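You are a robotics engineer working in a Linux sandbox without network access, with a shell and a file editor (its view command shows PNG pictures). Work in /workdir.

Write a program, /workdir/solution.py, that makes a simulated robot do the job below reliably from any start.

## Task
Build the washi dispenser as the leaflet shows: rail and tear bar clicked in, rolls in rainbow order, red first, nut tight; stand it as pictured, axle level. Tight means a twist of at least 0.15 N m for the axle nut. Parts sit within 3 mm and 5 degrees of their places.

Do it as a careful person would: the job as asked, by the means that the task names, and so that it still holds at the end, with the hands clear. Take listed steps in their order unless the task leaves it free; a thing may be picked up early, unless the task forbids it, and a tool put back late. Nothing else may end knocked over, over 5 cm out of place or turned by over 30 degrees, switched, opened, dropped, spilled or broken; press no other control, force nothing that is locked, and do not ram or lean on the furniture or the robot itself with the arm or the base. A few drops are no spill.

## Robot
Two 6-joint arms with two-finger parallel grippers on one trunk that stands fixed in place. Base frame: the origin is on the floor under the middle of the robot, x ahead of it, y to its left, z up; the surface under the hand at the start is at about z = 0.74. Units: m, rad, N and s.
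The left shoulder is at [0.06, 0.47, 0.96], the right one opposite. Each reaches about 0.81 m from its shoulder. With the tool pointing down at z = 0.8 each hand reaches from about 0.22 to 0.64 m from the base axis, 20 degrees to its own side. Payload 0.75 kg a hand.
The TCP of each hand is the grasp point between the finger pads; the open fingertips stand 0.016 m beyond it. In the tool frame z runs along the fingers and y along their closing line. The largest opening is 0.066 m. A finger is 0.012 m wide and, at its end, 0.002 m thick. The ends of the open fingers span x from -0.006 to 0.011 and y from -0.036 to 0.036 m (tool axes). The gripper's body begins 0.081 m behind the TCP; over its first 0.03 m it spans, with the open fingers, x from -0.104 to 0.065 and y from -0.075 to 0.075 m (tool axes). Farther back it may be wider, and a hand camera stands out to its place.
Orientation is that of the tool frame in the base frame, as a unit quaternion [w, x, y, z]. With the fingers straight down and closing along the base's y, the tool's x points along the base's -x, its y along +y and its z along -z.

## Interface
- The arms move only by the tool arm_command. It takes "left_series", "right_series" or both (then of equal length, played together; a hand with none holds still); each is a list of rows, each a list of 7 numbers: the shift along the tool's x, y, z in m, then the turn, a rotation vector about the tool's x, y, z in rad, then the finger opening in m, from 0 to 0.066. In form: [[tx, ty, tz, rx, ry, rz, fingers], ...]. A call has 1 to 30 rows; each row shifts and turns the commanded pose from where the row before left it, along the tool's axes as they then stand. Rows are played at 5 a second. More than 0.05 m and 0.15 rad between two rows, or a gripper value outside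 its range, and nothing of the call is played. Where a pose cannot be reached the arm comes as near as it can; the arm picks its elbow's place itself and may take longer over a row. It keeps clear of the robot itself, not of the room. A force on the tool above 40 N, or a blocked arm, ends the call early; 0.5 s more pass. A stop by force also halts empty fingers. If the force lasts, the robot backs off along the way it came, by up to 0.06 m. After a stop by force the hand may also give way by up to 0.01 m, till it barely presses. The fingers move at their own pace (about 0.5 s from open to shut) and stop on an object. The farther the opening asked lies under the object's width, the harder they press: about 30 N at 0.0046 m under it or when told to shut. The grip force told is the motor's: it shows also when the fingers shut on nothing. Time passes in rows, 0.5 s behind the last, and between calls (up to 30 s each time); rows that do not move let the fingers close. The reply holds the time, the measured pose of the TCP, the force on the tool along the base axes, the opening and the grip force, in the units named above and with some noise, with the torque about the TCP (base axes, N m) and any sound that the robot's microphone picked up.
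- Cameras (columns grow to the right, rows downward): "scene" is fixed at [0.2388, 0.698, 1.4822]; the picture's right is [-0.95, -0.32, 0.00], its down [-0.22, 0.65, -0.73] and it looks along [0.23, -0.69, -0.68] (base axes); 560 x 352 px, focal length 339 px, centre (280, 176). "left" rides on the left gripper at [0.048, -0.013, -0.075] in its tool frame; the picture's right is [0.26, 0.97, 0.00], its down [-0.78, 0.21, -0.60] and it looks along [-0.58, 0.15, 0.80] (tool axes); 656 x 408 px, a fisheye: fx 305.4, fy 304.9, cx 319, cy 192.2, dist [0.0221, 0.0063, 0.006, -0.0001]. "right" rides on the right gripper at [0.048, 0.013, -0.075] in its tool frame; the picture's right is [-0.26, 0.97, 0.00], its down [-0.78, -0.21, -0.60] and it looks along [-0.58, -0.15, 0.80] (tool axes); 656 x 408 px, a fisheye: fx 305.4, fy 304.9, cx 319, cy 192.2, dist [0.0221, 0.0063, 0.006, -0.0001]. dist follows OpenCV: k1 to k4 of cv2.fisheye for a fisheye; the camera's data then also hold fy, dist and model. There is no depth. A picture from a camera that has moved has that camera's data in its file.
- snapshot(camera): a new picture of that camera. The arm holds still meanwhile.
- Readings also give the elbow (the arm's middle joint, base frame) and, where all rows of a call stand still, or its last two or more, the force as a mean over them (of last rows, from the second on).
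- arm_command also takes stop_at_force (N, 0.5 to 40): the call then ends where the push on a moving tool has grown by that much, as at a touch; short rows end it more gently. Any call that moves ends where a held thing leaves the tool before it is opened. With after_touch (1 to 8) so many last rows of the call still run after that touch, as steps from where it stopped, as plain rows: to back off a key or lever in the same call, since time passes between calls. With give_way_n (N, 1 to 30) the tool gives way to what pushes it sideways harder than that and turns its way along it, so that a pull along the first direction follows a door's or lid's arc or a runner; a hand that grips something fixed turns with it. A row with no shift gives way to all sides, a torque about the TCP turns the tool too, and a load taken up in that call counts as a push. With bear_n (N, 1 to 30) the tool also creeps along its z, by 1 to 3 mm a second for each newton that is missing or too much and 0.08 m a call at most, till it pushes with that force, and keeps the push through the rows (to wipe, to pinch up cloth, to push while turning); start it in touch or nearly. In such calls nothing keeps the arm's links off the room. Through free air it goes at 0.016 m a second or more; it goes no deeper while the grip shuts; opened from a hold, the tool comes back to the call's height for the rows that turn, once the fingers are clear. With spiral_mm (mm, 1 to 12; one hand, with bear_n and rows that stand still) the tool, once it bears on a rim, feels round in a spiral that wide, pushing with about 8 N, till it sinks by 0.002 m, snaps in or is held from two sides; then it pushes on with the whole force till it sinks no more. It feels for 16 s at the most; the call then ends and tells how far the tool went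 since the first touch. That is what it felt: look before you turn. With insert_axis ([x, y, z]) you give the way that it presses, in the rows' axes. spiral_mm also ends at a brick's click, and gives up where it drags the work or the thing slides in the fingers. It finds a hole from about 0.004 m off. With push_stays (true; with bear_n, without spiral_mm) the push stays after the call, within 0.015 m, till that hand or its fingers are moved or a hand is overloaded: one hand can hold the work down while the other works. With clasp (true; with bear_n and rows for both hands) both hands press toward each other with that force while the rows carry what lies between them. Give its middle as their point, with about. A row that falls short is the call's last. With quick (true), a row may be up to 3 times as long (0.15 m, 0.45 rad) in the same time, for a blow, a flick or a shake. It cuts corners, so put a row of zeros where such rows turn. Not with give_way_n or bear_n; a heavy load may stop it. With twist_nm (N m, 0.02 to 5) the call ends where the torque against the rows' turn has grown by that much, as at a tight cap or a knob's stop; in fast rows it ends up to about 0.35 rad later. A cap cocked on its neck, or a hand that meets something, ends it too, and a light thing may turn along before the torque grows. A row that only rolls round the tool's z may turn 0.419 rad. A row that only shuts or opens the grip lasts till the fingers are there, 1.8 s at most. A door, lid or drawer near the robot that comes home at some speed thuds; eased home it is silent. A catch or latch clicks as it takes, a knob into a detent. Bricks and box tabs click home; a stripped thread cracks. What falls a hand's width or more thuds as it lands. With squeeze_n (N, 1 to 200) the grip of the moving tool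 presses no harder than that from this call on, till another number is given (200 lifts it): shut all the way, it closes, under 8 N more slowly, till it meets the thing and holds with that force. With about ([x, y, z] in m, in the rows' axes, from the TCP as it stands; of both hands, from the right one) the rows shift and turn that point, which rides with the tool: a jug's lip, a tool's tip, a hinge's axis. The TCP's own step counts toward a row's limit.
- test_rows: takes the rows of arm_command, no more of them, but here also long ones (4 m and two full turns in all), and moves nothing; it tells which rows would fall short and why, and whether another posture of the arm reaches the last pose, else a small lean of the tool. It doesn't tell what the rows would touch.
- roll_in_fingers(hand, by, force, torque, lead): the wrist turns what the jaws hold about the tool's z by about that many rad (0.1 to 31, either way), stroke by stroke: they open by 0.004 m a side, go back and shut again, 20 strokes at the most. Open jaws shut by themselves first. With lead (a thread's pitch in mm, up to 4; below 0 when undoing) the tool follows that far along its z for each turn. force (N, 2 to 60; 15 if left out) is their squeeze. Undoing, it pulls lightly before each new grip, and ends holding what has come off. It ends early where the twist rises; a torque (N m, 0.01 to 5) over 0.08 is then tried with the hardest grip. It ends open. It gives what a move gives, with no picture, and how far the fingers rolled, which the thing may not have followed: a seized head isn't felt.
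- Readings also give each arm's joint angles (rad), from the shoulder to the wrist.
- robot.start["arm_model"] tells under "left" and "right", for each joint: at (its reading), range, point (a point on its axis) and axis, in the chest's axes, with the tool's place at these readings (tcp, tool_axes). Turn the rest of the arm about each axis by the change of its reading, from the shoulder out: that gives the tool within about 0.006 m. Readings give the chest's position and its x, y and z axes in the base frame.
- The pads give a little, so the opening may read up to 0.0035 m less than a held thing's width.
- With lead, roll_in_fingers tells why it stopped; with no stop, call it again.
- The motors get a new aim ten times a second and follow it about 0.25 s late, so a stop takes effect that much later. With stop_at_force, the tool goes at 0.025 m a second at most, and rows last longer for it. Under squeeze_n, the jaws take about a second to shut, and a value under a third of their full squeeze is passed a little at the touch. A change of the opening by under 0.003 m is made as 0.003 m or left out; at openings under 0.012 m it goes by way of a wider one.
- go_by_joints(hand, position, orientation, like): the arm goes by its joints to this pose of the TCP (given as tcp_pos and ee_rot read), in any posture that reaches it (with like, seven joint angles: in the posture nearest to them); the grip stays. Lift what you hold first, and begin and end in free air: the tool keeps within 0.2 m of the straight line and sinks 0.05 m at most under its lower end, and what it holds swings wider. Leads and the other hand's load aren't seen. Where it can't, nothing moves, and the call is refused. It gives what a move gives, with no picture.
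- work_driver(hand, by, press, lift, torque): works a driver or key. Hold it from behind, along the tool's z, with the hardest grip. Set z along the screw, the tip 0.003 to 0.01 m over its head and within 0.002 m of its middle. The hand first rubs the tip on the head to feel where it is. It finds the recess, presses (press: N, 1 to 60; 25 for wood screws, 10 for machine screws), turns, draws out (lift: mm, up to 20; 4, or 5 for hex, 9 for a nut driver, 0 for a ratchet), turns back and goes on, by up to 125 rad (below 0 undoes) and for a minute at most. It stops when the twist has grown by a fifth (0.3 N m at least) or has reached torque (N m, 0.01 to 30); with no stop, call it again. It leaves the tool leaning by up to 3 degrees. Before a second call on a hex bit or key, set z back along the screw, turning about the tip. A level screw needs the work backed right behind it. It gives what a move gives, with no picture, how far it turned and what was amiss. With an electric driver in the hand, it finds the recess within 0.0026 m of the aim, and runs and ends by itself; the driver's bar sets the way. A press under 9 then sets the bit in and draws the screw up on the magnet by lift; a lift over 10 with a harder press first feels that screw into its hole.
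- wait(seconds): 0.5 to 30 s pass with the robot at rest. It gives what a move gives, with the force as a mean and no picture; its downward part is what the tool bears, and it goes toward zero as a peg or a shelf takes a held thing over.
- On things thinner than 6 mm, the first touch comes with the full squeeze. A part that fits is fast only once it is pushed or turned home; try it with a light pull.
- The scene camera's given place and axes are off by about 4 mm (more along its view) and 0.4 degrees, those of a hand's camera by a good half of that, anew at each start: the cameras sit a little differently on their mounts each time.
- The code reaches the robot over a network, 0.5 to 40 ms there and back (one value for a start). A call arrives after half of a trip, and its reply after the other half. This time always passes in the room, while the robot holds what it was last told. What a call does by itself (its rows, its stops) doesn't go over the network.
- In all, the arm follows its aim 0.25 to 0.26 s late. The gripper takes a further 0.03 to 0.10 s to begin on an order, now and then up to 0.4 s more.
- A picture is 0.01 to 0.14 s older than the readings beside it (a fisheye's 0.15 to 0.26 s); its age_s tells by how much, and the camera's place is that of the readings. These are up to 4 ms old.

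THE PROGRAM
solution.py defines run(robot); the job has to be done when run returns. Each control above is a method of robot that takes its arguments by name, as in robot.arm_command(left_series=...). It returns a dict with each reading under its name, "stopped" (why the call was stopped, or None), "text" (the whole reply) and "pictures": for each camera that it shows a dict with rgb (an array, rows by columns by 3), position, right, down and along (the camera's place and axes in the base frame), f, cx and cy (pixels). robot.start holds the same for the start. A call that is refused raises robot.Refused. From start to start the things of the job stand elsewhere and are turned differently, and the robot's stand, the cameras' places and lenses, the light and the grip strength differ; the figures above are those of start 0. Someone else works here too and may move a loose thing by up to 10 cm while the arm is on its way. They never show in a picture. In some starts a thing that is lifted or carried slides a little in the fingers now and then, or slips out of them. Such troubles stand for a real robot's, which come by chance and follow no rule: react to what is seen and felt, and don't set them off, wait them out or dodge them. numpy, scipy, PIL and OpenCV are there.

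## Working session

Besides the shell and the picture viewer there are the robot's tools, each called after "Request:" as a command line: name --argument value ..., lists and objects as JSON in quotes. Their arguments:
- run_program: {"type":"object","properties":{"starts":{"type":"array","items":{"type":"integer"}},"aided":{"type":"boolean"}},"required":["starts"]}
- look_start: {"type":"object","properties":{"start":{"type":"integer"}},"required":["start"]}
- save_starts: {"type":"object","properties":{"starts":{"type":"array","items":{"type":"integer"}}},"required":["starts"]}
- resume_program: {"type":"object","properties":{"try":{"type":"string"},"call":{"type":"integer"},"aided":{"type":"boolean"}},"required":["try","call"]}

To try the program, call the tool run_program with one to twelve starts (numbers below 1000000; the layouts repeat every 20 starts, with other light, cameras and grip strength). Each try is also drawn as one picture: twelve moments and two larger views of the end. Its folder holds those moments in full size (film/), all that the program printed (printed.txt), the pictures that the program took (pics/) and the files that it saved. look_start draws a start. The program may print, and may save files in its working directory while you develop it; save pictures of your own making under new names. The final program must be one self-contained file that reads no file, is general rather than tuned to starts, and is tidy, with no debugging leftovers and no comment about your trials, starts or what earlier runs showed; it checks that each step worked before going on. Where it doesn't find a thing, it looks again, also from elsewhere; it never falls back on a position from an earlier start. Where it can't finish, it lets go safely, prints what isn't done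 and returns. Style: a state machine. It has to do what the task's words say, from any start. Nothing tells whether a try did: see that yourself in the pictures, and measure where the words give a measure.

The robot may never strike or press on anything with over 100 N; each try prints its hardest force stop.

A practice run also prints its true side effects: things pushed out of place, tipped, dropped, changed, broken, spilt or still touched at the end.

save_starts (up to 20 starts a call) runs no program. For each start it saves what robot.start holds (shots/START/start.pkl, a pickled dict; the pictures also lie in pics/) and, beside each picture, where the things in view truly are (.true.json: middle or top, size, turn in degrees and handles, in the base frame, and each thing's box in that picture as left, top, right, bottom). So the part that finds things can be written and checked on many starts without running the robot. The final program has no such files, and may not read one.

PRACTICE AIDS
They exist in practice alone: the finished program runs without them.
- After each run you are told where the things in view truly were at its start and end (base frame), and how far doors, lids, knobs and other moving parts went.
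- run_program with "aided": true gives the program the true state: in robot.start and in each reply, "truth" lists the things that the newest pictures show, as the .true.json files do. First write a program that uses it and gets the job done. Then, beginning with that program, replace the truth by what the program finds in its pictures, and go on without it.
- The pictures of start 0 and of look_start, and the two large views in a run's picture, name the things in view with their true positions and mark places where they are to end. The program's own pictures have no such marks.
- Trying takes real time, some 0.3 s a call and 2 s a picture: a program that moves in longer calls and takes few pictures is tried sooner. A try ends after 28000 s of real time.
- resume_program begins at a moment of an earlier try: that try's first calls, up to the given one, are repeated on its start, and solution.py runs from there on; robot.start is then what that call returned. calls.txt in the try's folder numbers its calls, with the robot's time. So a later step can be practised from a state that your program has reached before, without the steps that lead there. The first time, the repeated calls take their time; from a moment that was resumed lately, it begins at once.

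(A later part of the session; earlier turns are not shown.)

```bash
cd /workdir; ls; wc -l src/*; cat src/00_head.py src/30_arm.py
```

```text
build.py
dev
old
pics
runs
shots
solution.py
src
start0
view
  142 src/00_head.py
  236 src/10_models.py
  334 src/20_vision.py
   42 src/25_search.py
  209 src/30_arm.py
  329 src/40_bench.py
  342 src/50_job.py
 1634 total
"""Builds the washi tape dispenser with two soft arms and their hand cameras.

Models of the parts are fitted to the edges in each picture. One Kalman filter
turns these fits into the places of the parts, the offsets of the joints and
the seats of the cameras. A state machine goes through the leaflet's steps and
checks each of them before it goes on.
"""
from dataclasses import dataclass
from enum import Enum
from functools import cache

import cv2
import numpy as np
from scipy.spatial import ConvexHull
from scipy.spatial.transform import Rotation

MM = 0.001
DEG = np.pi / 180
X, Y, Z = np.eye(3)
TABLE = 0.74
MAT = TABLE + 6 * MM
BENCH = ((0.15, 0.72), (-0.56, 0.56))
OPEN = 0.066
SIDES = ("left", "right")


# --------------------------------------------------------------------- poses

def pose(shift=(0, 0, 0), turn=(0, 0, 0)):
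    """A 4 x 4 pose from a position and a rotation vector."""
    result = np.eye(4)
    result[:3, :3] = cv2.Rodrigues(np.array(turn, float))[0]
    result[:3, 3] = shift
    return result


def turned(turn, about=(0, 0, 0)):
    """A rotation about a point."""
    return pose(about, turn) @ pose(-np.asarray(about, float))


def inverse(frame):
    result = np.eye(4)
    result[:3, :3] = frame[:3, :3].T
    result[:3, 3] = -frame[:3, :3].T @ frame[:3, 3]
    return result


def carry(frame, points):
    return np.asarray(points) @ frame[:3, :3].T + frame[:3, 3]


def turn_of(frame):
    return Rotation.from_matrix(frame[:3, :3]).as_rotvec()


def yaw_of(frame):
    return np.arctan2(frame[1, 0], frame[0, 0])


def upright(frame):
    """The base's axes at a frame's origin, as that frame sees them."""
    return pose(turn=-turn_of(frame))


def lean_of(frame):
    return np.arccos(np.clip(frame[2, 2], -1, 1))


def wrap(angle):
    return (angle + np.pi) % (2 * np.pi) - np.pi


def length(vectors):
    return np.linalg.norm(vectors, axis=-1)


def unit(vectors):
    return vectors / (length(vectors)[..., None] + 1e-12)


def heading(angle):
    return np.array([np.cos(angle), np.sin(angle), 0.0])


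def adjoint(frame):
    """Takes a small motion (shift, turn) from a frame's axes to its parent's."""
    result = np.zeros((6, 6))
    result[:3, :3] = result[3:, 3:] = frame[:3, :3]
    result[:3, 3:] = np.cross(frame[:3, 3], frame[:3, :3].T).T
    return result


def spread(shift, turn, about=np.eye(4)):
    """The covariance of a pose that is this unsure (mm, degrees) in the frame `about`."""
    sigma = np.r_[np.broadcast_to(shift, 3) * MM, np.broadcast_to(turn, 3) * DEG]
    return adjoint(about) @ np.diag(sigma ** 2) @ adjoint(about).T


# ---------------------------------------------------------------- kinematics

class Chain:
    """The six joints of an arm, which turn about z, y, y, z, y, z."""

    AXES = (Z, Y, Y, Z, Y, Z)
    UPPER_ARM, FOREARM, HAND = np.array([0.0595, 0, 0.3]), 0.3, 0.2
    LINKS = (0 * Z, UPPER_ARM, FOREARM * Z, 0 * Z, 0 * Z, HAND * Z)
    LOW = np.array([-3.05, -1.81, 0.62, -1.3, -1.83, -3.05])
    HIGH = np.array([3.05, 1.22, 3.10, 1.3, 2.19, 3.05])

    def __init__(self, shoulder):
        self.shoulder = np.array(shoulder)

    def forward(self, joints):
        """The tool's pose, and the motion that each joint gives it."""
        frame, screws = pose(self.shoulder), []
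        for angle, axis, link in zip(joints, self.AXES, self.LINKS):
            along = frame[:3, :3] @ axis
            screws.append(np.r_[np.cross(frame[:3, 3], along), along])
            frame = frame @ pose(turn=angle * axis) @ pose(link)
        return frame, np.array(screws).T

    def solve(self, tool, least_bend=0.0):
        """The joints for a pose, elbow up; the tool stays short of one that is too far."""
        wrist = tool[:3, 3] - self.HAND * tool[:3, 2] - self.shoulder
        upper = length(self.UPPER_ARM)
        crank = np.arctan2(self.UPPER_ARM[0], self.UPPER_ARM[2])
        cosine = (wrist @ wrist - upper ** 2 - self.FOREARM ** 2) / (2 * upper * self.FOREARM)
        bend = np.arccos(np.clip(cosine, -1, np.cos(least_bend)))
        swing = np.arctan2(wrist[1], wrist[0])
        lift = (np.arctan2(length(wrist[:2]), wrist[2]) - crank
                - np.arctan2(self.FOREARM * np.sin(bend), upper + self.FOREARM * np.cos(bend)))
        rest = inverse(pose(turn=swing * Z) @ pose(turn=(lift + bend + crank) * Y)) @ tool
        way = np.copysign(1, rest[0, 2])
        return np.array([swing, lift, bend + crank, np.arctan2(way * rest[1, 2], way * rest[0, 2]),
                         way * lean_of(rest), np.arctan2(way * rest[2, 1], -way * rest[2, 0])])

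    def margin(self, joints):
        """How far the joints are from their ends and from a straight wrist."""
        return min(np.min(joints - self.LOW), np.min(self.HIGH - joints), joints[4] - 0.2)


# -------------------------------------------------------------------- motion

class Setback(Exception):
    """A step did not go as planned."""


def grip_pose(tips, yaw, tilt=0.0):
    """The tool with its finger tips at a point; they point down, and by `tilt` toward `yaw`."""
    return pose(tips, yaw * Z) @ pose(turn=(np.pi - tilt) * Y) @ pose(-TIPS)


def raised(frame, height):
    return pose(height * MM * Z) @ frame


class Arm:
    """Moves one hand to true poses.

    `plan` holds the readings that the joints should have. The aim that is sent leads it by the
    joints' friction and by a bias that is learnt from where the hand comes to rest.
    """

    STIFFNESS = np.array([43, 265, 227, 10, 37, 10])
    RUN_UP = np.array([4, 9, 6, 0, -12, 4]) * 1e-3

    def __init__(self, robot, world, side):
        self.robot, self.world, self.side, self.chain = robot, world, side, world.chains[side]
        self.plan = self.aim = self.joints
        self.bias, self.way = np.zeros(6), np.zeros(6)
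        self.grip, self.reply = OPEN, robot.start

    @property
    def joints(self):
        return self.world.joints[self.side]

    @property
    def tool(self):
        return self.world.where(self.side)

    @property
    def tips(self):
        return carry(self.tool, TIPS)

    @property
    def planned(self):
        return self.world.hand(self.side, self.plan)[0]

    @property
    def opening(self):
        return self.world.openings[self.side]

    def bearing(self, point):
        return np.arctan2(*(point - self.chain.shoulder)[1::-1])

    def margin(self, *tools):
        return min(self.chain.margin(self.world.joints_for(self.side, tool)) for tool in tools)

    def reaches(self, *tools):
        return self.margin(*tools) > 0.08

    def leaning(self, tips, yaw, least=0):
        """The most upright tool that reaches a point, and some way above it."""
        for tilt in range(least, 45, 3):
            tool = grip_pose(tips, yaw, tilt * DEG)
            if self.margin(tool, raised(tool, 25)) > 0.15:
                return tool
        raise Setback(f"the {self.side} hand does not reach")

    def viewing(self, point, turn=0, tilt=0, distance=0.32, rise=0.2):
        """The tool whose camera looks at a point, which shows by `rise` above the picture's middle."""
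        tool = grip_pose(point, self.bearing(point) + turn * DEG, tilt * DEG)
        camera = tool @ self.world.mounts[self.side]
        tool = pose(point - carry(camera, distance * unit(Z - rise * Y))) @ tool
        wrist = carry(tool, -Chain.HAND * Z)
        cramped = max(0, 0.15 - (wrist - self.chain.shoulder) @ heading(self.bearing(point)))
        return pose(cramped * heading(self.bearing(point)) + max(0, 0.92 - tool[2, 3]) * Z) @ tool

    def picture(self):
        if self.side not in self.world.pictures:
            data = self.robot.snapshot(camera=self.side)["pictures"][self.side]
            self.world.pictures[self.side] = Picture(self.side, data)
        return self.world.pictures[self.side]

    def take(self, reply):
        self.reply = reply
        self.world.read(reply)

    def rows(self, before, after):
        """The rows that lead from one joint aim to another."""
        step = inverse(self.chain.forward(before)[0]) @ self.chain.forward(after)[0]
        if length(step[:3, 3]) < 0.045 and length(turn_of(step)) < 0.145 and length(after - before) < 0.5:
            return [[*map(float, step[:3, 3]), *map(float, turn_of(step)), float(self.grip)]]
        return self.rows(before, (before + after) / 2) + self.rows((before + after) / 2, after)

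    def send(self, aims, **options):
        """Plays joint aims, a row or more for each."""
        rows = [row for ends in zip((self.aim, *aims), aims) for row in self.rows(*ends)]
        self.aim = aims[-1]
        for first in range(0, len(rows), 30):
            self.take(self.robot.arm_command(**{self.side + "_series": rows[first:first + 30]}, **options))
            self.check()

    def check(self):
        if self.reply["stopped"] or "out of reach" in self.reply["text"]:
            self.plan = self.aim = self.joints
            raise Setback(f"the {self.side} hand was stopped: {self.reply['stopped'] or 'out of reach'}")

    def lead(self, joints, push=0.0):
        """The aim that takes the joints from the plan on to these readings, and pushes down (N)."""
        self.way, self.plan = np.clip(self.way + (joints - self.plan) / 1e-3, -1, 1), joints
        lever = length((self.chain.forward(joints)[0][:3, 3] - self.chain.shoulder)[:2])
        friction = self.way * [4, 26 * lever, 8, 1.5, 1.5, 5] * 1e-3
        return joints + self.bias + friction - (push and push * self.slopes()[2] / self.STIFFNESS)

    def follow(self, path, learn=0.0, **options):
        self.send([self.lead(joints) for joints in (*path, path[-1])], **options)
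        lag = self.plan - self.joints
        self.bias = self.bias + learn * lag / max(1, np.max(np.abs(lag)) / 0.025)

    def line(self, start, goal, step):
        """The readings along a straight line between two poses, every so many mm."""
        turn, shift = turn_of(goal @ inverse(start)), goal[:3, 3] - start[:3, 3]
        count = int(max(length(shift), 0.3 * length(turn)) / MM / step) + 1
        path = np.array([self.world.joints_for(self.side, pose(share * shift) @ turned(share * turn, start[:3, 3]) @ start)
                         for share in np.linspace(0, 1, count + 1)])
        if np.max(np.abs(np.diff(path[:, 5]))) > 3:
            path[:, 5] = np.linspace(path[0, 5], path[-1, 5], count + 1)
        path[:, 5] = np.clip(path[:, 5], Chain.LOW[5], Chain.HIGH[5])
        return path[1:]

    def move(self, *goals, step=25, learn=0.0, **options):
        """Goes through poses on straight lines."""
        path = [joints for ends in zip((self.planned, *goals), goals) for joints in self.line(*ends, step)]
        self.follow(path, learn, **options)

    def swing(self, goal):
        """Goes to a pose joint by joint, which also works through a straight wrist."""
        aim = self.lead(self.world.joints_for(self.side, goal))
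        tool, mirror = self.chain.forward(aim)[0], -1 if self.side == "left" else 1
        change = np.insert((aim - self.joints) * [mirror, 1, 1, mirror, 1, mirror], 2, 0)
        self.plan = self.joints
        self.take(self.robot.go_by_joints(
            hand=self.side, position=tool[:3, 3].tolist(),
            orientation=np.roll(Rotation.from_matrix(tool[:3, :3]).as_quat(), 1).tolist(),
            like=(self.reply[self.side + "_joint angles"] + change).tolist()))
        self.check()
        self.plan, self.aim = self.world.joints_for(self.side, goal), aim

    def travel(self, goal, height):
        """Goes to a pose, crossing over with the finger tips at least this high."""
        if np.max(np.abs(self.world.joints_for(self.side, goal) - self.plan)) < 0.02:
            return
        over = [pose(max(0, height - carry(tool, TIPS)[2]) * Z) @ tool for tool in (self.planned, goal)]
        self.move(*over, goal, step=30, learn=0.5)

    def hop(self, goal, learn=0.0):
        """Backs off a little and comes down on a pose, so that each joint always arrives the same way."""
        joints = self.world.joints_for(self.side, goal)
        self.follow([joints - share * self.RUN_UP for share in (1, 1, 0.6, 0.3, 0)], learn)

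    def miss(self, goal, point=TIPS):
        return (carry(self.tool, point) - carry(goal, point)) / MM

    def settle(self, goal, point=TIPS, within=1.0):
        """Hops in free air until a point of the tool is within so many mm of its goal."""
        bias = self.bias
            self.hop(goal, learn=max(0.3, 0.8 - 0.25 * tried))
            if length(self.miss(goal, point) * [1, 1, 0.6]) < within * (1 + 0.1 * tried):
                return
            if length(self.slopes() @ (self.bias - bias)) > 16 * MM:
                break
        self.bias = bias
        raise Setback(f"the {self.side} hand does not get to its place")

    def slopes(self):
        """How the finger tips move with each joint."""
        return (adjoint(pose(-self.tips)) @ self.chain.forward(self.joints)[1])[:3]

    def press(self, goal, forces, wiggle=0):
        """Pushes straight down with one force after the other, keeping over a pose. Yields after each."""
        drift = np.zeros(6)
        for force in forces:
            drift[:3] -= 0.5 * np.linalg.solve(self.slopes()[:, :3], self.miss(goal) * [MM, MM, 0])
            self.plan = self.world.joints_for(self.side, raised(goal, self.miss(goal)[2]))
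            aim = self.lead(self.plan, force) + drift
            turns = (0.5, 1, 0.5, 0, -0.5, -1, -0.5, 0) if wiggle else (0,)
            self.send([(self.aim + aim) / 2, aim, *(aim + [0, 0, 0, 0, 0, turn * wiggle * DEG] for turn in turns)])
            yield force

    def sink(self, goal, force, most, wiggle=0):
        """Comes down on a pose and pushes lightly until the hand rests. Tells how many mm it sank below."""
        self.hop(goal)
        sunk = -np.inf
        for _ in self.press(goal, [force] * 8, wiggle):
            before, sunk = sunk, -self.miss(goal)[2]
            if sunk > most or sunk < before + 0.5:
                break
        return sunk

    def ease(self):
        """Stops pushing."""
        self.send([self.lead(self.plan)] * 2)

    def fingers(self, opening, squeeze=200):
        self.grip = opening
        self.send([self.aim] * 3, squeeze_n=squeeze)
```

```bash
cd /workdir; sed -n 1,420p src/50_job.py
```

```text
# ------------------------------------------------------------- state machine

class State(Enum):
    SURVEY = "find the parts"
    PLACE_BASE = "stand the axle between the arms"
    FETCH = "take the next part"
    FIT = "put the part in its place"
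    CHECK = "see that the part is in its place"
    CLICK = "click the part in"
    TIGHTEN = "tighten the nut"
    MAKE_ROOM = "set the dispenser where it has room to be tipped"
    LAY_DOWN = "stand the dispenser with its axle level"
    INSPECT = "see that the dispenser stands as pictured"
    RECOVER = "get the hands free"
    GIVE_UP = "let go"
    DONE = "done"


class Job(Bench):
    """Each state does its step, checks it and names the next state. A setback leads to RECOVER."""

    SETBACKS_PER_STEP = 6
    TIGHT = 0.17    # N m

    def __init__(self, robot):
        super().__init__(robot)
        self.robot = robot
        self.todo = [name for name in PARTS if PARTS[name].mouth]
        self.state, self.failed, self.setbacks, self.trouble = State.SURVEY, None, 0, ""
        self.clicked = self.tight = False

    def run(self):
        while self.state is not State.DONE:
            self.step()

    def step(self):
        try:
            self.state = getattr(self, "on_" + self.state.name.lower())()
        except (Setback, self.robot.Refused) as trouble:
            self.setbacks, self.trouble = self.setbacks + 1, str(trouble)
            if self.state is not State.RECOVER:
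                self.failed = self.state
            self.state = State.RECOVER if self.setbacks <= self.SETBACKS_PER_STEP else State.GIVE_UP

    def next_part(self):
        self.todo.pop(0)
        self.setbacks = 0
        return State.PLACE_BASE if self.todo else State.TIGHTEN

    def on_survey(self):
        """Finds the trays, learns the arms' errors from several views of them, and finds the parts."""
        for arm, tray in zip(self.arms, TRAYS):
            self.world.see_fingers(arm.picture())
            self.find_tray(arm, tray)
        for arm, tray in zip(self.arms[::-1], TRAYS[::-1]):
            for turn, tilt, distance in ((0, 0, 0.34), (60, 0, 0.34), (-60, 0, 0.34), (0, -22, 0.28), (0, 14, 0.4)):
                self.travel(arm, arm.viewing(self.world.where(tray)[:3, 3], turn, tilt, distance, 0))
                self.look(arm, tray)
            self.stand_by(arm)
            self.look(arm, tray)
        self.last_seen["axle"] = self.site(ahead=0.1)[:3, 3]
        self.homes.update({name: self.world.where("parts tray") @ pose(at) for name, at in STANDS.items()})
        for name in (*RAINBOW, "axle", *STANDS, "end plate", "nut"):
            if not self.world.knows(name):
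                self.find(name)
        return State.PLACE_BASE

    def find_tray(self, arm, tray):
        world, guess = self.world, np.r_[0.42, 0.55 * arm.chain.shoulder[1], TABLE]
        for turn in (0, 30, -30, None):
            frames = matches(arm.picture(), world.camera(arm.side)[0], MODELS[tray], np.eye(4),
                             np.arange(-120, -59, 6) * DEG, TABLE, 8 * MM, most=3)
            guesses = [(frame, spread([20, 20, 0.2], [0.05, 0.05, 5])) for frame in frames if frame[1, 3] * guess[1] > 0]
            world.put(tray, pose(guess), spread(0, 0))
            if world.see(arm.picture(), tray, guesses, 0.6, reach=40):
                return
            if turn is not None:
                self.travel(arm, arm.viewing(guess, turn, distance=0.4))
        raise Setback(f"the {tray} is nowhere to be seen")

    def on_place_base(self):
        """Brings the axle within the reach of both arms, its plate's sockets toward the left one."""
        if RAINBOW[-1] in self.todo and self.load(self.right) in (None, "axle"):
            self.shift("axle", self.FACING)
        return State.FETCH

    def on_fetch(self):
        name = self.todo[0]
        arm = self.hands_for(name)[0]
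        if not self.holds(arm, name):
            if name == "end plate":
                self.look_down(arm, name)
            self.fetch(name, lambda grasp: self.over_seat(name, inverse(grasp), 125))
        return State.FIT

    def look_down(self, arm, name):
        """Looks at the dispenser from above, as the hand stands when it puts this part on."""
        base = self.world.where("axle")
        yaw = yaw_of(base) + PARTS[name].facing * DEG
        self.stand_by(self.hands_for(name)[1])
        self.open(arm)
        self.travel(arm, grip_pose(carry(base, (*np.array(PARTS[name].seat[:2]) * MM, 0.155)) - 0.03 * heading(yaw), yaw))
        self.nudged()
        if not self.track("axle"):
            raise Setback("the dispenser has moved")

    def on_fit(self):
        name = self.todo[0]
        arm, part = self.hands_for(name)[0], PARTS[name]
        self.thread(arm, name)
        held = self.world.where(name, arm.side)
        if name in RAINBOW:
            tools = [self.over_seat(name, held, height) for height in range(max(part.seat[2] + 3, 57), 91, 3)]
            arm.move(next((tool for tool in tools if self.clearance(tool, part.opening) > 2), tools[-1]), step=6)
        elif name == "end plate":
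            self.lower_plate(arm, held)
        elif name in STANDS:
            self.clicked = self.push_home(arm, arm.tool, (3, 8, 12, 15, 18))
        else:
            list(arm.press(arm.planned, [3.5]))
        self.let_go(arm, name, self.seat(name, held), "axle")
        return State.CHECK

    def push_home(self, arm, goal, forces):
        """Pushes a rod down harder and harder. True if it snaps in or bears it all, False if the fingers slide."""
        heights = []
        for force in arm.press(goal, forces):
            heights.append(arm.miss(goal)[2])
            heard = "snap" in arm.reply["text"] or "click" in arm.reply["text"]
            slid = heights[-1] < heights[0] - 4.5 or length(arm.miss(goal)[:2]) > 5
            if heard or slid:
                break
        list(arm.press(goal, (force / 2, 0)))
        return heard or not slid

    def lower_plate(self, arm, held):
        """Turns the end plate to and fro on the stud until it sinks over the rail and the bar."""
        tops = (SOCKET_FLOOR + ROD_LENGTH) / MM
        arm.move(self.over_seat("end plate", held, tops + 2), step=2)
        for wiggle in (0, 1.5, 1.5, 3, 3):
            if arm.sink(self.over_seat("end plate", held, tops), 2.5, 7, wiggle) > 4:
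                return
        raise Setback("the end plate does not go over the rail and the bar")

    def on_check(self):
        world, name = self.world, self.todo[0]
        arm, seat = self.hands_for(name)[0], pose(np.array(PARTS[name].seat) * MM)
        if name == "end plate":
            seat = seat @ turned(-4 * DEG * Y, -14 * MM * X)
        loose = name in STANDS and not self.clicked
        world.put(name, seat, spread([0.6, 0.6, 1], [1, 3 if loose or name == "end plate" else 1, 0.5]), "axle")
        self.look_down(arm, name)
        seen = [world.see(hand.picture(), name, self.guesses(name), 0.55) for hand in self.arms]
        if True not in seen or abs(world.where(name, "axle")[2, 3] - seat[2, 3]) > 4 * MM:
            world.forget(name)
            self.state = State.FETCH
            raise Setback(f"the {name} is not in its place")
        if loose:
            return State.CLICK
        if name in STANDS:
            self.merge(name, Post(MODELS[name][0].corners[:, :2] + seat[:2, 3], PLATE_THICK, AXLE_TOP, WARM))
        if name in RAINBOW:
            self.merge(name, Post(circle(22), seat[2, 3], seat[2, 3] + ROLL_WIDTH, None))
        return self.next_part()

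    def merge(self, name, *shapes):
        """From now on a part counts as a piece of the dispenser."""
        self.world.models["axle"] = [*self.world.models["axle"], *shapes]
        self.world.forget(name)

    def on_click(self):
        """Pushes with the finger tips on the top of a rod that the grip could not click in."""
        world, arm, name = self.world, self.right, self.todo[0]
        goal = arm.leaning(carry(world.where(name), ROD_LENGTH * Z), yaw_of(world.where("axle")) + np.pi)
        self.state = State.CHECK
        self.travel(arm, raised(goal, 14))
        arm.fingers(3 * MM)
        arm.settle(raised(goal, 6))
        if arm.sink(goal, 2.5, 4) > 4:
            raise Setback(f"the fingers miss the top of the {name}")
        self.clicked = self.push_home(arm, goal, range(5, 27, 3))
        if not self.clicked:
            raise Setback(f"the {name} does not click in")
        return State.CHECK

    def on_tighten(self):
        """The left hand holds the end plate while the right one turns the nut, stroke by stroke."""
        world, arm = self.world, self.right
        self.hold_dispenser()
        self.travel(arm, raised(self.at_nut(), 25))
        arm.fingers(PARTS["nut"].opening * MM)
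        resisted = 0
        for _ in range(18):
            self.grip_nut()
            resisted = (resisted + 1) * self.turn_nut(self.TIGHT, 208)
            if resisted == 2:
                break
        else:
            raise Setback("the nut does not get tight")
        for _ in range(2):
            self.grip_nut()
            self.turn_nut(2 * self.TIGHT, 50)
        if world.where("nut", "axle")[2, 3] > AXLE_TOP + PLATE_THICK + 3 * MM:
            raise Setback("the nut is stuck above the end plate")
        self.tight, self.setbacks = True, 0
        world.put("dispenser", world.where("axle"), spread([4, 4, 0.5], [0.3, 0.3, 4]))
        for name in ("nut", "end plate", "axle"):
            world.forget(name)
        return State.MAKE_ROOM

    def hold_dispenser(self):
        """The left hand comes down round the end plate, takes it beside the axle and bears on it lightly."""
        world, arm = self.world, self.left

        def hold(height):
            tips = carry(world.where("end plate"), np.array([-14, -3, 4.5]) * MM)
            return raised(grip_pose(tips, yaw_of(world.where("axle")), 87 * DEG), height)

        self.look_down(self.right, "nut")
        self.stand_by(self.right)
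        arm.swing(hold(100))
        arm.move(hold(32), learn=0.5)
        arm.settle(hold(24), within=1.5)
        arm.move(hold(5), step=6)
        arm.settle(hold(0), within=1.2)
        arm.fingers(0)
        list(arm.press(arm.tool, [1.5]))

    def grip_nut(self):
        world, arm = self.world, self.right
        if abs(self.left.opening / MM - PARTS["end plate"].width) > 2.5:
            raise Setback("the left hand has not got the end plate")
        if arm.tips[2] < carry(world.where("axle"), STUD_TOP * Z)[2] + 8 * MM:
            arm.move(self.at_nut(), step=45)
        self.nudged(1.5)
        world.loosen("nut", spread([0, 0, 0.7], 0))
        world.loosen("end plate", spread([0, 0, 0.5], [0, 1, 0]))
        self.look(arm, "end plate")
        if not self.look(arm, "nut"):
            raise Setback("the nut does not show on the axle")
        arm.settle(self.at_nut(), within=1.3)
        self.shut_on_nut()

    def shut_on_nut(self):
        self.right.fingers(0)
        if abs(self.right.opening / MM - PARTS["nut"].width) > 2:
            raise Setback("the nut is not in the fingers")

    def at_nut(self, turn=0):
        """The right tool on the nut, so many degrees into a clockwise stroke."""
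        nut = self.world.where("nut")[:3, 3]
        return grip_pose(nut + 3 * MM * Z, self.right.bearing(nut) + (45 - turn) * DEG)

    def turn_nut(self, twist, by):
        """Turns the gripped nut by so many degrees and lets it go. True if it resisted with this twist."""
        resisted = False
        try:
            self.right.move(*map(self.at_nut, range(8, by + 1, 8)), step=45, twist_nm=twist)
        except Setback as stop:
            resisted = "torque grew" in str(stop)
            if not resisted:
                raise
        self.right.fingers(PARTS["nut"].opening * MM)
        return resisted

    def on_make_room(self):
        self.stand_by(self.right)
        self.shift("dispenser", -90 * DEG, 0.11, np.vstack([PLATE, PLATE[:2] - [0, STUD_TOP]]))
        return State.LAY_DOWN

    def on_lay_down(self):
        """Takes the dispenser by the nut and tips it over its straight edge."""
        world, arm, nut = self.world, self.right, (STUD_TOP - 4.5 * MM) * Z
        yaw = yaw_of(world.where("dispenser")) + np.pi / 2
        tilt = np.pi - lean_of(arm.leaning(carry(world.where("dispenser"), nut), yaw, least=6))

        def holding(tipped=0.0):
            tips = carry(world.where("dispenser") @ turned(tipped * X, PLATE[0, 1] * Y), nut)
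            return grip_pose(tips, yaw, min(tilt + tipped, 42 * DEG)) @ pose(2.5 * MM * Z)

        self.state = State.INSPECT
        self.travel(arm, raised(holding(), 25))
        arm.fingers(PARTS["nut"].opening * MM)
        arm.settle(raised(holding(), 14), within=1.5)
        if not self.watch("dispenser"):
            raise Setback("the dispenser has moved")
        arm.settle(holding())
        self.shut_on_nut()
        arm.move(*(holding(tipped * DEG) for tipped in range(5, 91, 5)), step=6)
        self.let_go(arm, "dispenser", world.where("dispenser") @ LAID)
        return State.INSPECT

    def on_inspect(self):
        world, arm = self.world, self.right
        self.open(arm)
        self.travel(arm, arm.viewing(carry(world.where("dispenser"), 0.06 * Z), distance=0.28))
        self.track("dispenser")
        if lean_of(world.where("dispenser") @ inverse(LAID)) > 5 * DEG:
            self.state = State.MAKE_ROOM
            raise Setback("the axle is not level")
        self.stand_by(arm)
        print("The dispenser is built and stands with its axle level.")
        return State.DONE

    def on_recover(self):
        """Frees both hands, keeping what they still hold, and goes back to the step that failed."""
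        dropped = False
        for arm in self.arms[::-1]:
            name = self.load(arm)
            arm.ease()
            if name and not self.holds(arm, name):
                self.lose(name)
                dropped = True
            elif name and name not in STANDS:
                self.put_back(arm, name)
            if not self.load(arm):
                arm.fingers(min(OPEN, max(arm.grip, arm.opening + 10 * MM, PARTS[name].opening * MM if name else 0)))
            self.stand_by(arm)
        if dropped and self.failed is State.FIT:
            return State.CHECK
        return State.PLACE_BASE if self.failed in (State.FETCH, State.FIT) else self.failed

    def on_give_up(self):
        """Puts back what the hands hold, takes them away and tells what is left to do."""
        for arm in self.arms[::-1]:
            name = self.load(arm)
            try:
                if name and self.holds(arm, name):
                    self.put_back(arm, name)
                else:
                    arm.fingers(min(OPEN, arm.opening + 10 * MM))
                self.stand_by(arm)
            except (Setback, self.robot.Refused) as trouble:
                print(f"The {arm.side} hand stays where it is: {trouble}.")
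        left = [f"fit the {name}" for name in self.todo] + [State.TIGHTEN.value] * (not self.tight)
        print(f"Could not {self.failed.value}: {self.trouble}.")
        print(f"Not done: {', '.join(left + [State.LAY_DOWN.value])}.")
        return State.DONE


def run(robot):
    Job(robot).run()
```

```bash
cd /workdir; cat src/40_bench.py
```

```text
# -------------------------------------------------------------------- skills

@cache
def hand_points(opening):
    """Points on the fingers and under the gripper's body, in the tool's frame, and the room that each needs."""
    shares = np.array([(a, b, c) for a in np.linspace(0, 1, 5) for b in (0, 1) for c in (0, 0.08, 0.16, 0.3, 0.5, 0.75, 1)])
    across, out, up = shares.T[:, :, None]
    fingers = []
    for sign in (-1, 1):
        tip, root = Finger(sign, opening).corners.reshape(2, 4, 3)
        corners = [(1 - up) * low + up * high for low, high in zip(tip, root)]
        fingers.append(corners[0] + across * (corners[1] - corners[0]) + out * (corners[3] - corners[0]))
    body = [(x, y, -81) for x in range(-104, 66, 12) for y in range(-72, 73, 12)]
    camera = [(x, y, -58) for x in range(30, 70, 12) for y in range(-30, 31, 12)]
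    points = np.vstack([*fingers, np.array(body + camera) * MM])
    return points, np.where(points[:, 2] < -50 * MM, 8 * MM, 0)


class Bench:
    """What the two hands can do with the parts: see, find, fetch, thread and set down."""

    OVERHEAD = TABLE + 150 * MM
    FACING = -58 * DEG

    def __init__(self, robot):
        self.world = World(robot.start)
        self.left, self.right = self.arms = [Arm(robot, self.world, side) for side in SIDES]
        self.homes, self.last_seen = {}, {}

    def hands_for(self, name):
        """The hand that works on a part, and the one that looks on."""
        return self.arms if PARTS[name].side == "left" else self.arms[::-1]

    def load(self, arm):
        """The part that a hand has taken, if any."""
        return next((name for name in self.world.anchors if self.world.parents[name] == arm.side), None)

    def holds(self, arm, name):
        return self.load(arm) == name and -2.5 < arm.opening / MM - PARTS[name].width < 4

    def lose(self, name):
        self.last_seen[name] = self.world.where(name)[:3, 3]
        self.world.forget(name)

    def site(self, yaw=FACING, ahead=0.0, outline=PLATE):
        """The place between the trays that suits both arms best."""
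        x = max(self.world.where("parts tray")[0, 3] - 0.09, 0.33) + ahead
        corners = np.c_[outline, np.zeros(len(outline))]

        def cost(frame):
            gap = min(self.world.gap(tray, carry(frame, corners)).min() for tray in TRAYS)
            left, right = (length((frame[:3, 3] - arm.chain.shoulder)[:2]) for arm in self.arms)
            return max(left, right + 0.05) + 3 * max(0, 0.02 - gap)

        return min((pose((x, y, TABLE), yaw * Z) for y in np.arange(-0.15, 0.15, 0.005)), key=cost)

    # moving

    def travel(self, arm, goal):
        """Takes a hand and its load to a pose, over all that stands on the bench."""
        name = self.load(arm)
        hang = max(0, arm.tips[2] - self.world.where(name)[2, 3]) if name else 0
        arm.travel(goal, self.OVERHEAD + hang)

    def stand_by(self, arm):
        """Takes a hand out of the other's way, to where its camera sees the dispenser."""
        goal = arm.viewing(carry(self.site(), (-0.02, 0, 0.06)), tilt=25, distance=0.38, rise=0)
        if arm.plan[4] < 0:
            arm.fingers(OPEN)
            arm.move(raised(arm.planned, (self.OVERHEAD - arm.tips[2]) / MM + 50), step=10)
            arm.swing(goal)
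        self.open(arm)
        self.travel(arm, goal)

    def open(self, arm):
        if not self.load(arm) and arm.grip < OPEN:
            self.travel(arm, raised(arm.planned, max(0, self.OVERHEAD - arm.tips[2]) / MM))
            arm.fingers(OPEN)

    # seeing

    def guesses(self, name):
        """How a thing may have moved since it was last seen."""
        anchor, parent = self.world.anchors[name], self.world.parents[name]
        if parent in SIDES:
            grip, down = inverse(anchor) @ pose(TIPS), -self.world.where(parent)[2, :3]
            slid = spread([2, 0.5, 3], [2, 7, 2], grip)
            return [(anchor, spread(0.3, 0.7, grip))] + [(pose(way * MM * down) @ anchor, slid) for way in (0, 5, 10, 16, -6)]
        if parent:
            return [(anchor, spread(0.1, 0.2)), (anchor, spread([0.4, 0.4, 2], [1, 3, 0.3]))]
        return [(anchor, spread([size, size, 0], [0, 0, size], upright(anchor))) for size in (0.1, 4)]

    def look(self, arm, name):
        """Whether a hand's camera shows a thing near where it was; None if it cannot tell."""
        return self.world.see(arm.picture(), name, self.guesses(name), reach=40 if name in TRAYS else 16)

    def watch(self, name):
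        """Looks at a thing with both cameras. False if it should show and does not."""
        seen = [self.look(arm, name) for arm in self.arms]
        return True in seen or False not in seen

    def track(self, name):
        """Looks at the axle or the dispenser. If it has gone from its place, finds it and tells False."""
        if self.watch(name):
            return True
        self.last_seen[name] = self.world.where(name)[:3, 3]
        self.find(name)
        return False

    def nudged(self, size=1.0):
        """Allows for the dispenser having been touched."""
        self.world.loosen("axle", spread([size, size, 0], [0, 0, size], upright(self.world.where("axle"))))

    def spot(self, arm, name):
        """Searches a hand's picture for a part, anywhere on the bench."""
        world, picture, camera = self.world, arm.picture(), self.world.camera(arm.side)[0]
        frames = [self.homes[name]] if name in self.homes else []
        roofed = world.knows("end plate") and world.parents["end plate"] == name
        for rest, period in [] if name in STANDS else [(np.eye(4), PARTS[name].period)] + RESTS.get(name, []):
            yaws = np.arange(0, period or 1, 6) * DEG
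            for frame in matches(picture, camera, world.models["dispenser" if roofed else name], rest, yaws, MAT, 2 * MM):
                ray = frame[:3, 3] - camera[:3, 3]
                frames.append(pose((world.floor(frame[:3, 3]) - MAT) * ray / ray[2]) @ frame)
        others = [world.where(other)[:3, 3] for other in world.anchors
                  if other in PARTS and name not in (other, world.parents[other])]
        frames = [frame for frame in frames if all(length(frame[:3, 3] - other) > 20 * MM for other in others)
                  and (name not in RAINBOW or tape_colour(picture, inverse(camera) @ frame) == name)]
        if not frames:
            return False
        unsure = [6, 6, 8 if name == "end plate" else 0.3], [0.3, 0.3, 4]
        known = world.knows(name)
        if not known:
            world.put(name, frames[0], spread(0, 1.5 if name in STANDS else 0))
        found = world.see(picture, name, [(frame, spread(*unsure, upright(frame))) for frame in frames], 0.7)
        if not (found or known):
            world.forget(name)
        return found

    def find(self, name):
        """Looks for a part from one place after the other."""
        own, other = self.hands_for(name)
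        trays = {arm: self.world.where(tray)[:3, 3] for arm, tray in zip(self.arms, TRAYS)}
        middle = [self.site(ahead=ahead)[:3, 3] for ahead in (0.12, 0)]
        views = [(own, trays[own]), *((arm, point) for arm in (own, other) for point in middle), (other, trays[other])]
        if name in self.last_seen:
            views.insert(0, (own, np.r_[self.last_seen[name][:2], TABLE]))
        for turn in (0, 45, -45):
            for arm, point in views:
                self.stand_by(other if arm is own else own)
                self.open(arm)
                self.travel(arm, arm.viewing(point, turn))
                if self.spot(arm, name):
                    self.stand_by(other)
                    return
        raise Setback(f"the {name} is nowhere to be seen")

    # handling

    def clearance(self, tool, opening, solids=None):
        """How many mm a hand at this pose keeps off the things that stand on the bench."""
        points, room = hand_points(opening * MM)
        solids = solids or self.world.solids(np.eye(4), but=(*SIDES, *map(self.load, self.arms)))
        points = carry(tool, points)
        return min(np.min(np.max(points @ planes[:, :3].T + planes[:, 3], axis=1) - room) for planes in solids) / MM

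    def choose_grasp(self, arm, name, destination):
        """The best tool pose for taking a part, in the part's frame; `destination` tells where it leads."""
        part, frame = PARTS[name], self.world.where(name)
        solids = self.world.solids(np.eye(4), but=SIDES)
        tips = carry(frame, np.array(part.grip) * MM)
        yaws = yaw_of(frame) + np.arange(part.facing, part.facing + 360, 180 if part.flat else 15) * DEG
        best, chosen = -np.inf, None
        for tilt in range(0, 50, 4):
            lowest = self.world.floor(tips) + (2 + 5 * np.sin(tilt * DEG)) * MM
            for yaw in yaws:
                worth = -tilt - 4 * abs(wrap(yaw - arm.bearing(tips)))
                tool = grip_pose(np.r_[tips[:2], max(tips[2], lowest)], yaw, tilt * DEG)
                if worth <= best or not arm.reaches(tool, raised(tool, part.lift)):
                    continue
                margin = arm.margin(tool, destination(inverse(frame) @ tool))
                worth -= 50 * np.clip(0.35 - margin, 0, 0.35) + 60 * (margin < 0.1)
                worth -= 25 * max(0, 3 - self.clearance(tool, part.opening, solids))
                if worth > best:
                    best, chosen = worth, inverse(frame) @ tool
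        if chosen is None:
            raise Setback(f"the {name} is out of reach")
        return chosen

    def approach(self, arm, name, grasp):
        """Brings the open fingers down round a part. False as soon as it is not where it was."""
        def goal(height=0):
            return raised(self.world.where(name) @ grasp, height)

        self.travel(arm, goal(55))
        if not self.look(arm, name):
            return False
        arm.fingers(PARTS[name].opening * MM)
        arm.settle(goal(42 if PARTS[name].grip[2] > 50 else 24), within=1.5)
        if self.look(arm, name) is False:
            return False
        arm.move(goal(5), step=10)
        arm.settle(goal(), within=1.2)
        if self.look(arm, name) is False:
            return False
        if length(arm.miss(goal())) > 1.8:
            arm.settle(goal(), within=1.2)
        return True

    def fetch(self, name, destination):
        """Takes a part and lifts it clear."""
        world, part, (arm, other) = self.world, PARTS[name], self.hands_for(name)
        self.stand_by(other)
        for _ in range(3):
            self.open(arm)
            if not world.knows(name):
                self.find(name)
            grasp = self.choose_grasp(arm, name, destination)
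            if self.approach(arm, name, grasp):
                break
            self.last_seen[name] = world.where(name)[:3, 3]
            self.find(name)
        else:
            raise Setback(f"the {name} does not show from near")
        arm.fingers(0, part.squeeze)
        self.homes[name], held = world.where(name), world.where(name, arm.side)
        grip = carry(grasp, TIPS)
        world.put(name, pose((TIPS - carry(held, grip)) * Y) @ held, spread(1, 2, pose(grip)), arm.side)
        self.check_hold(arm, name)
        arm.move(raised(arm.planned, part.lift), step=6)
        self.check_hold(arm, name)

    def shift(self, name, yaw, ahead=0.0, outline=PLATE):
        """Carries the axle or the dispenser low over the bench to its site, in stages if need be."""
        world, arm, site, lift = self.world, self.right, self.site(yaw, ahead, outline), PARTS[name].lift
        for _ in range(4):
            if not world.knows(name):
                self.find(name)
            if not self.holds(arm, name):
                off = inverse(site) @ world.where(name)
                if length(off[:3, 3]) < 20 * MM and length(turn_of(off)) < 15 * DEG:
                    return
                self.fetch(name, lambda grasp: raised(site @ grasp, lift))
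            grasp = inverse(world.where(name, arm.side))
            turns = sorted(np.arange(-180, 180, 30) * DEG, key=abs)
            stages = (self.site(yaw + turn, ahead + more, outline) for more in (0, 0.06, 0.12) for turn in turns)
            stage = next((stage for stage in stages if arm.reaches(stage @ grasp)), self.homes[name])
            arm.move(raised(stage @ grasp, lift), step=10, learn=0.5)
            self.set_down(arm, name, stage)
            self.track(name)
        raise Setback(f"the {name} does not get to its place")

    def check_hold(self, arm, name):
        if not self.holds(arm, name):
            raise Setback(f"the {name} is not in the fingers")

    def let_go(self, arm, name, frame, parent=None):
        """Opens the fingers on a part that is now at this pose, and lifts them off it."""
        arm.ease()
        arm.fingers(PARTS[name].opening * MM)
        self.world.put(name, frame, spread([0.5, 0.5, 1], 1) if parent else spread([2, 2, 0.2], [0.05, 0.05, 2]), parent)
        arm.move(raised(arm.planned, max(20, (self.OVERHEAD - arm.tips[2]) / MM)), step=10)

    def set_down(self, arm, name, frame):
        """Puts a held part on the bench, from just above this pose."""
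        self.look(arm, name)
        goal = frame @ inverse(self.world.where(name, arm.side))
        arm.move(raised(goal, 8), step=8)
        arm.sink(raised(goal, 1), 1.5, 6)
        self.let_go(arm, name, frame)

    def put_back(self, arm, name):
        self.travel(arm, raised(self.homes[name] @ inverse(self.world.where(name, arm.side)), PARTS[name].lift))
        self.set_down(arm, name, self.homes[name])

    def seat(self, name, held):
        """A part's pose in the dispenser, given how it sits in the hand."""
        part = PARTS[name]
        yaw = yaw_of(grip_pose(0 * Z, part.facing * DEG) @ held) / DEG
        if part.period:
            yaw = part.period * round(yaw / part.period)
        return pose(np.array(part.seat) * MM, yaw * DEG * Z)

    def over_seat(self, name, held, height):
        """The tool that holds a part over its seat, with its foot at this height (mm)."""
        return raised(self.world.where("axle") @ self.seat(name, held), height - PARTS[name].seat[2]) @ inverse(held)

    def thread(self, arm, name):
        """Starts a held part on the axle or in its socket, by light pecks that spread out.

        A rod first touches the plate beside its socket, which gives the level that it must sink below.
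        """
        world, part = self.world, PARTS[name]

        def goal(height):
            return self.over_seat(name, world.where(name, arm.side), height)

        def take_aim():
            self.check_hold(arm, name)
            if not self.track("axle"):
                raise Setback("the dispenser has moved")
            if not self.watch(name):
                raise Setback(f"the {name} does not show in the hand")
            if not arm.reaches(goal(part.mouth)):
                raise Setback(f"the {name} sits askew in the fingers")

        self.nudged(0.5)
        self.travel(arm, goal(145))
        take_aim()
        arm.move(goal(145), goal(part.mouth + 22))
        take_aim()
        rod, level = name in STANDS, -np.inf
        for tried in range(-rod, 12):
            aside = 0.5 * np.sqrt(max(0, tried - 3)) * heading(2.4 * tried)
            aside = pose(MM * (aside if tried >= 0 else 8 * world.where("axle")[:3, 1]))
            arm.move(aside @ goal(part.mouth + 8), step=8)
            arm.settle(aside @ goal(part.mouth + 3.5), world.where(name, arm.side)[:3, 3], within=1.4)
            take_aim()
            sunk = arm.sink(aside @ goal(part.mouth), 2.5, 25 if rod else 5)
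            self.check_hold(arm, name)
            if (arm.tips[2] < level - 3.5 * MM) if rod else sunk > min(3, (part.mouth - part.seat[2]) / 3):
                return
            if rod:
                level = max(level, arm.tips[2])
                world.anchors[name] = world.anchors[name] @ pose((sunk - 0.5) * MM * Z)
            arm.move(raised(arm.planned, 6), step=3)
            self.nudged(0.5)
        raise Setback(f"the {name} does not go on")
```

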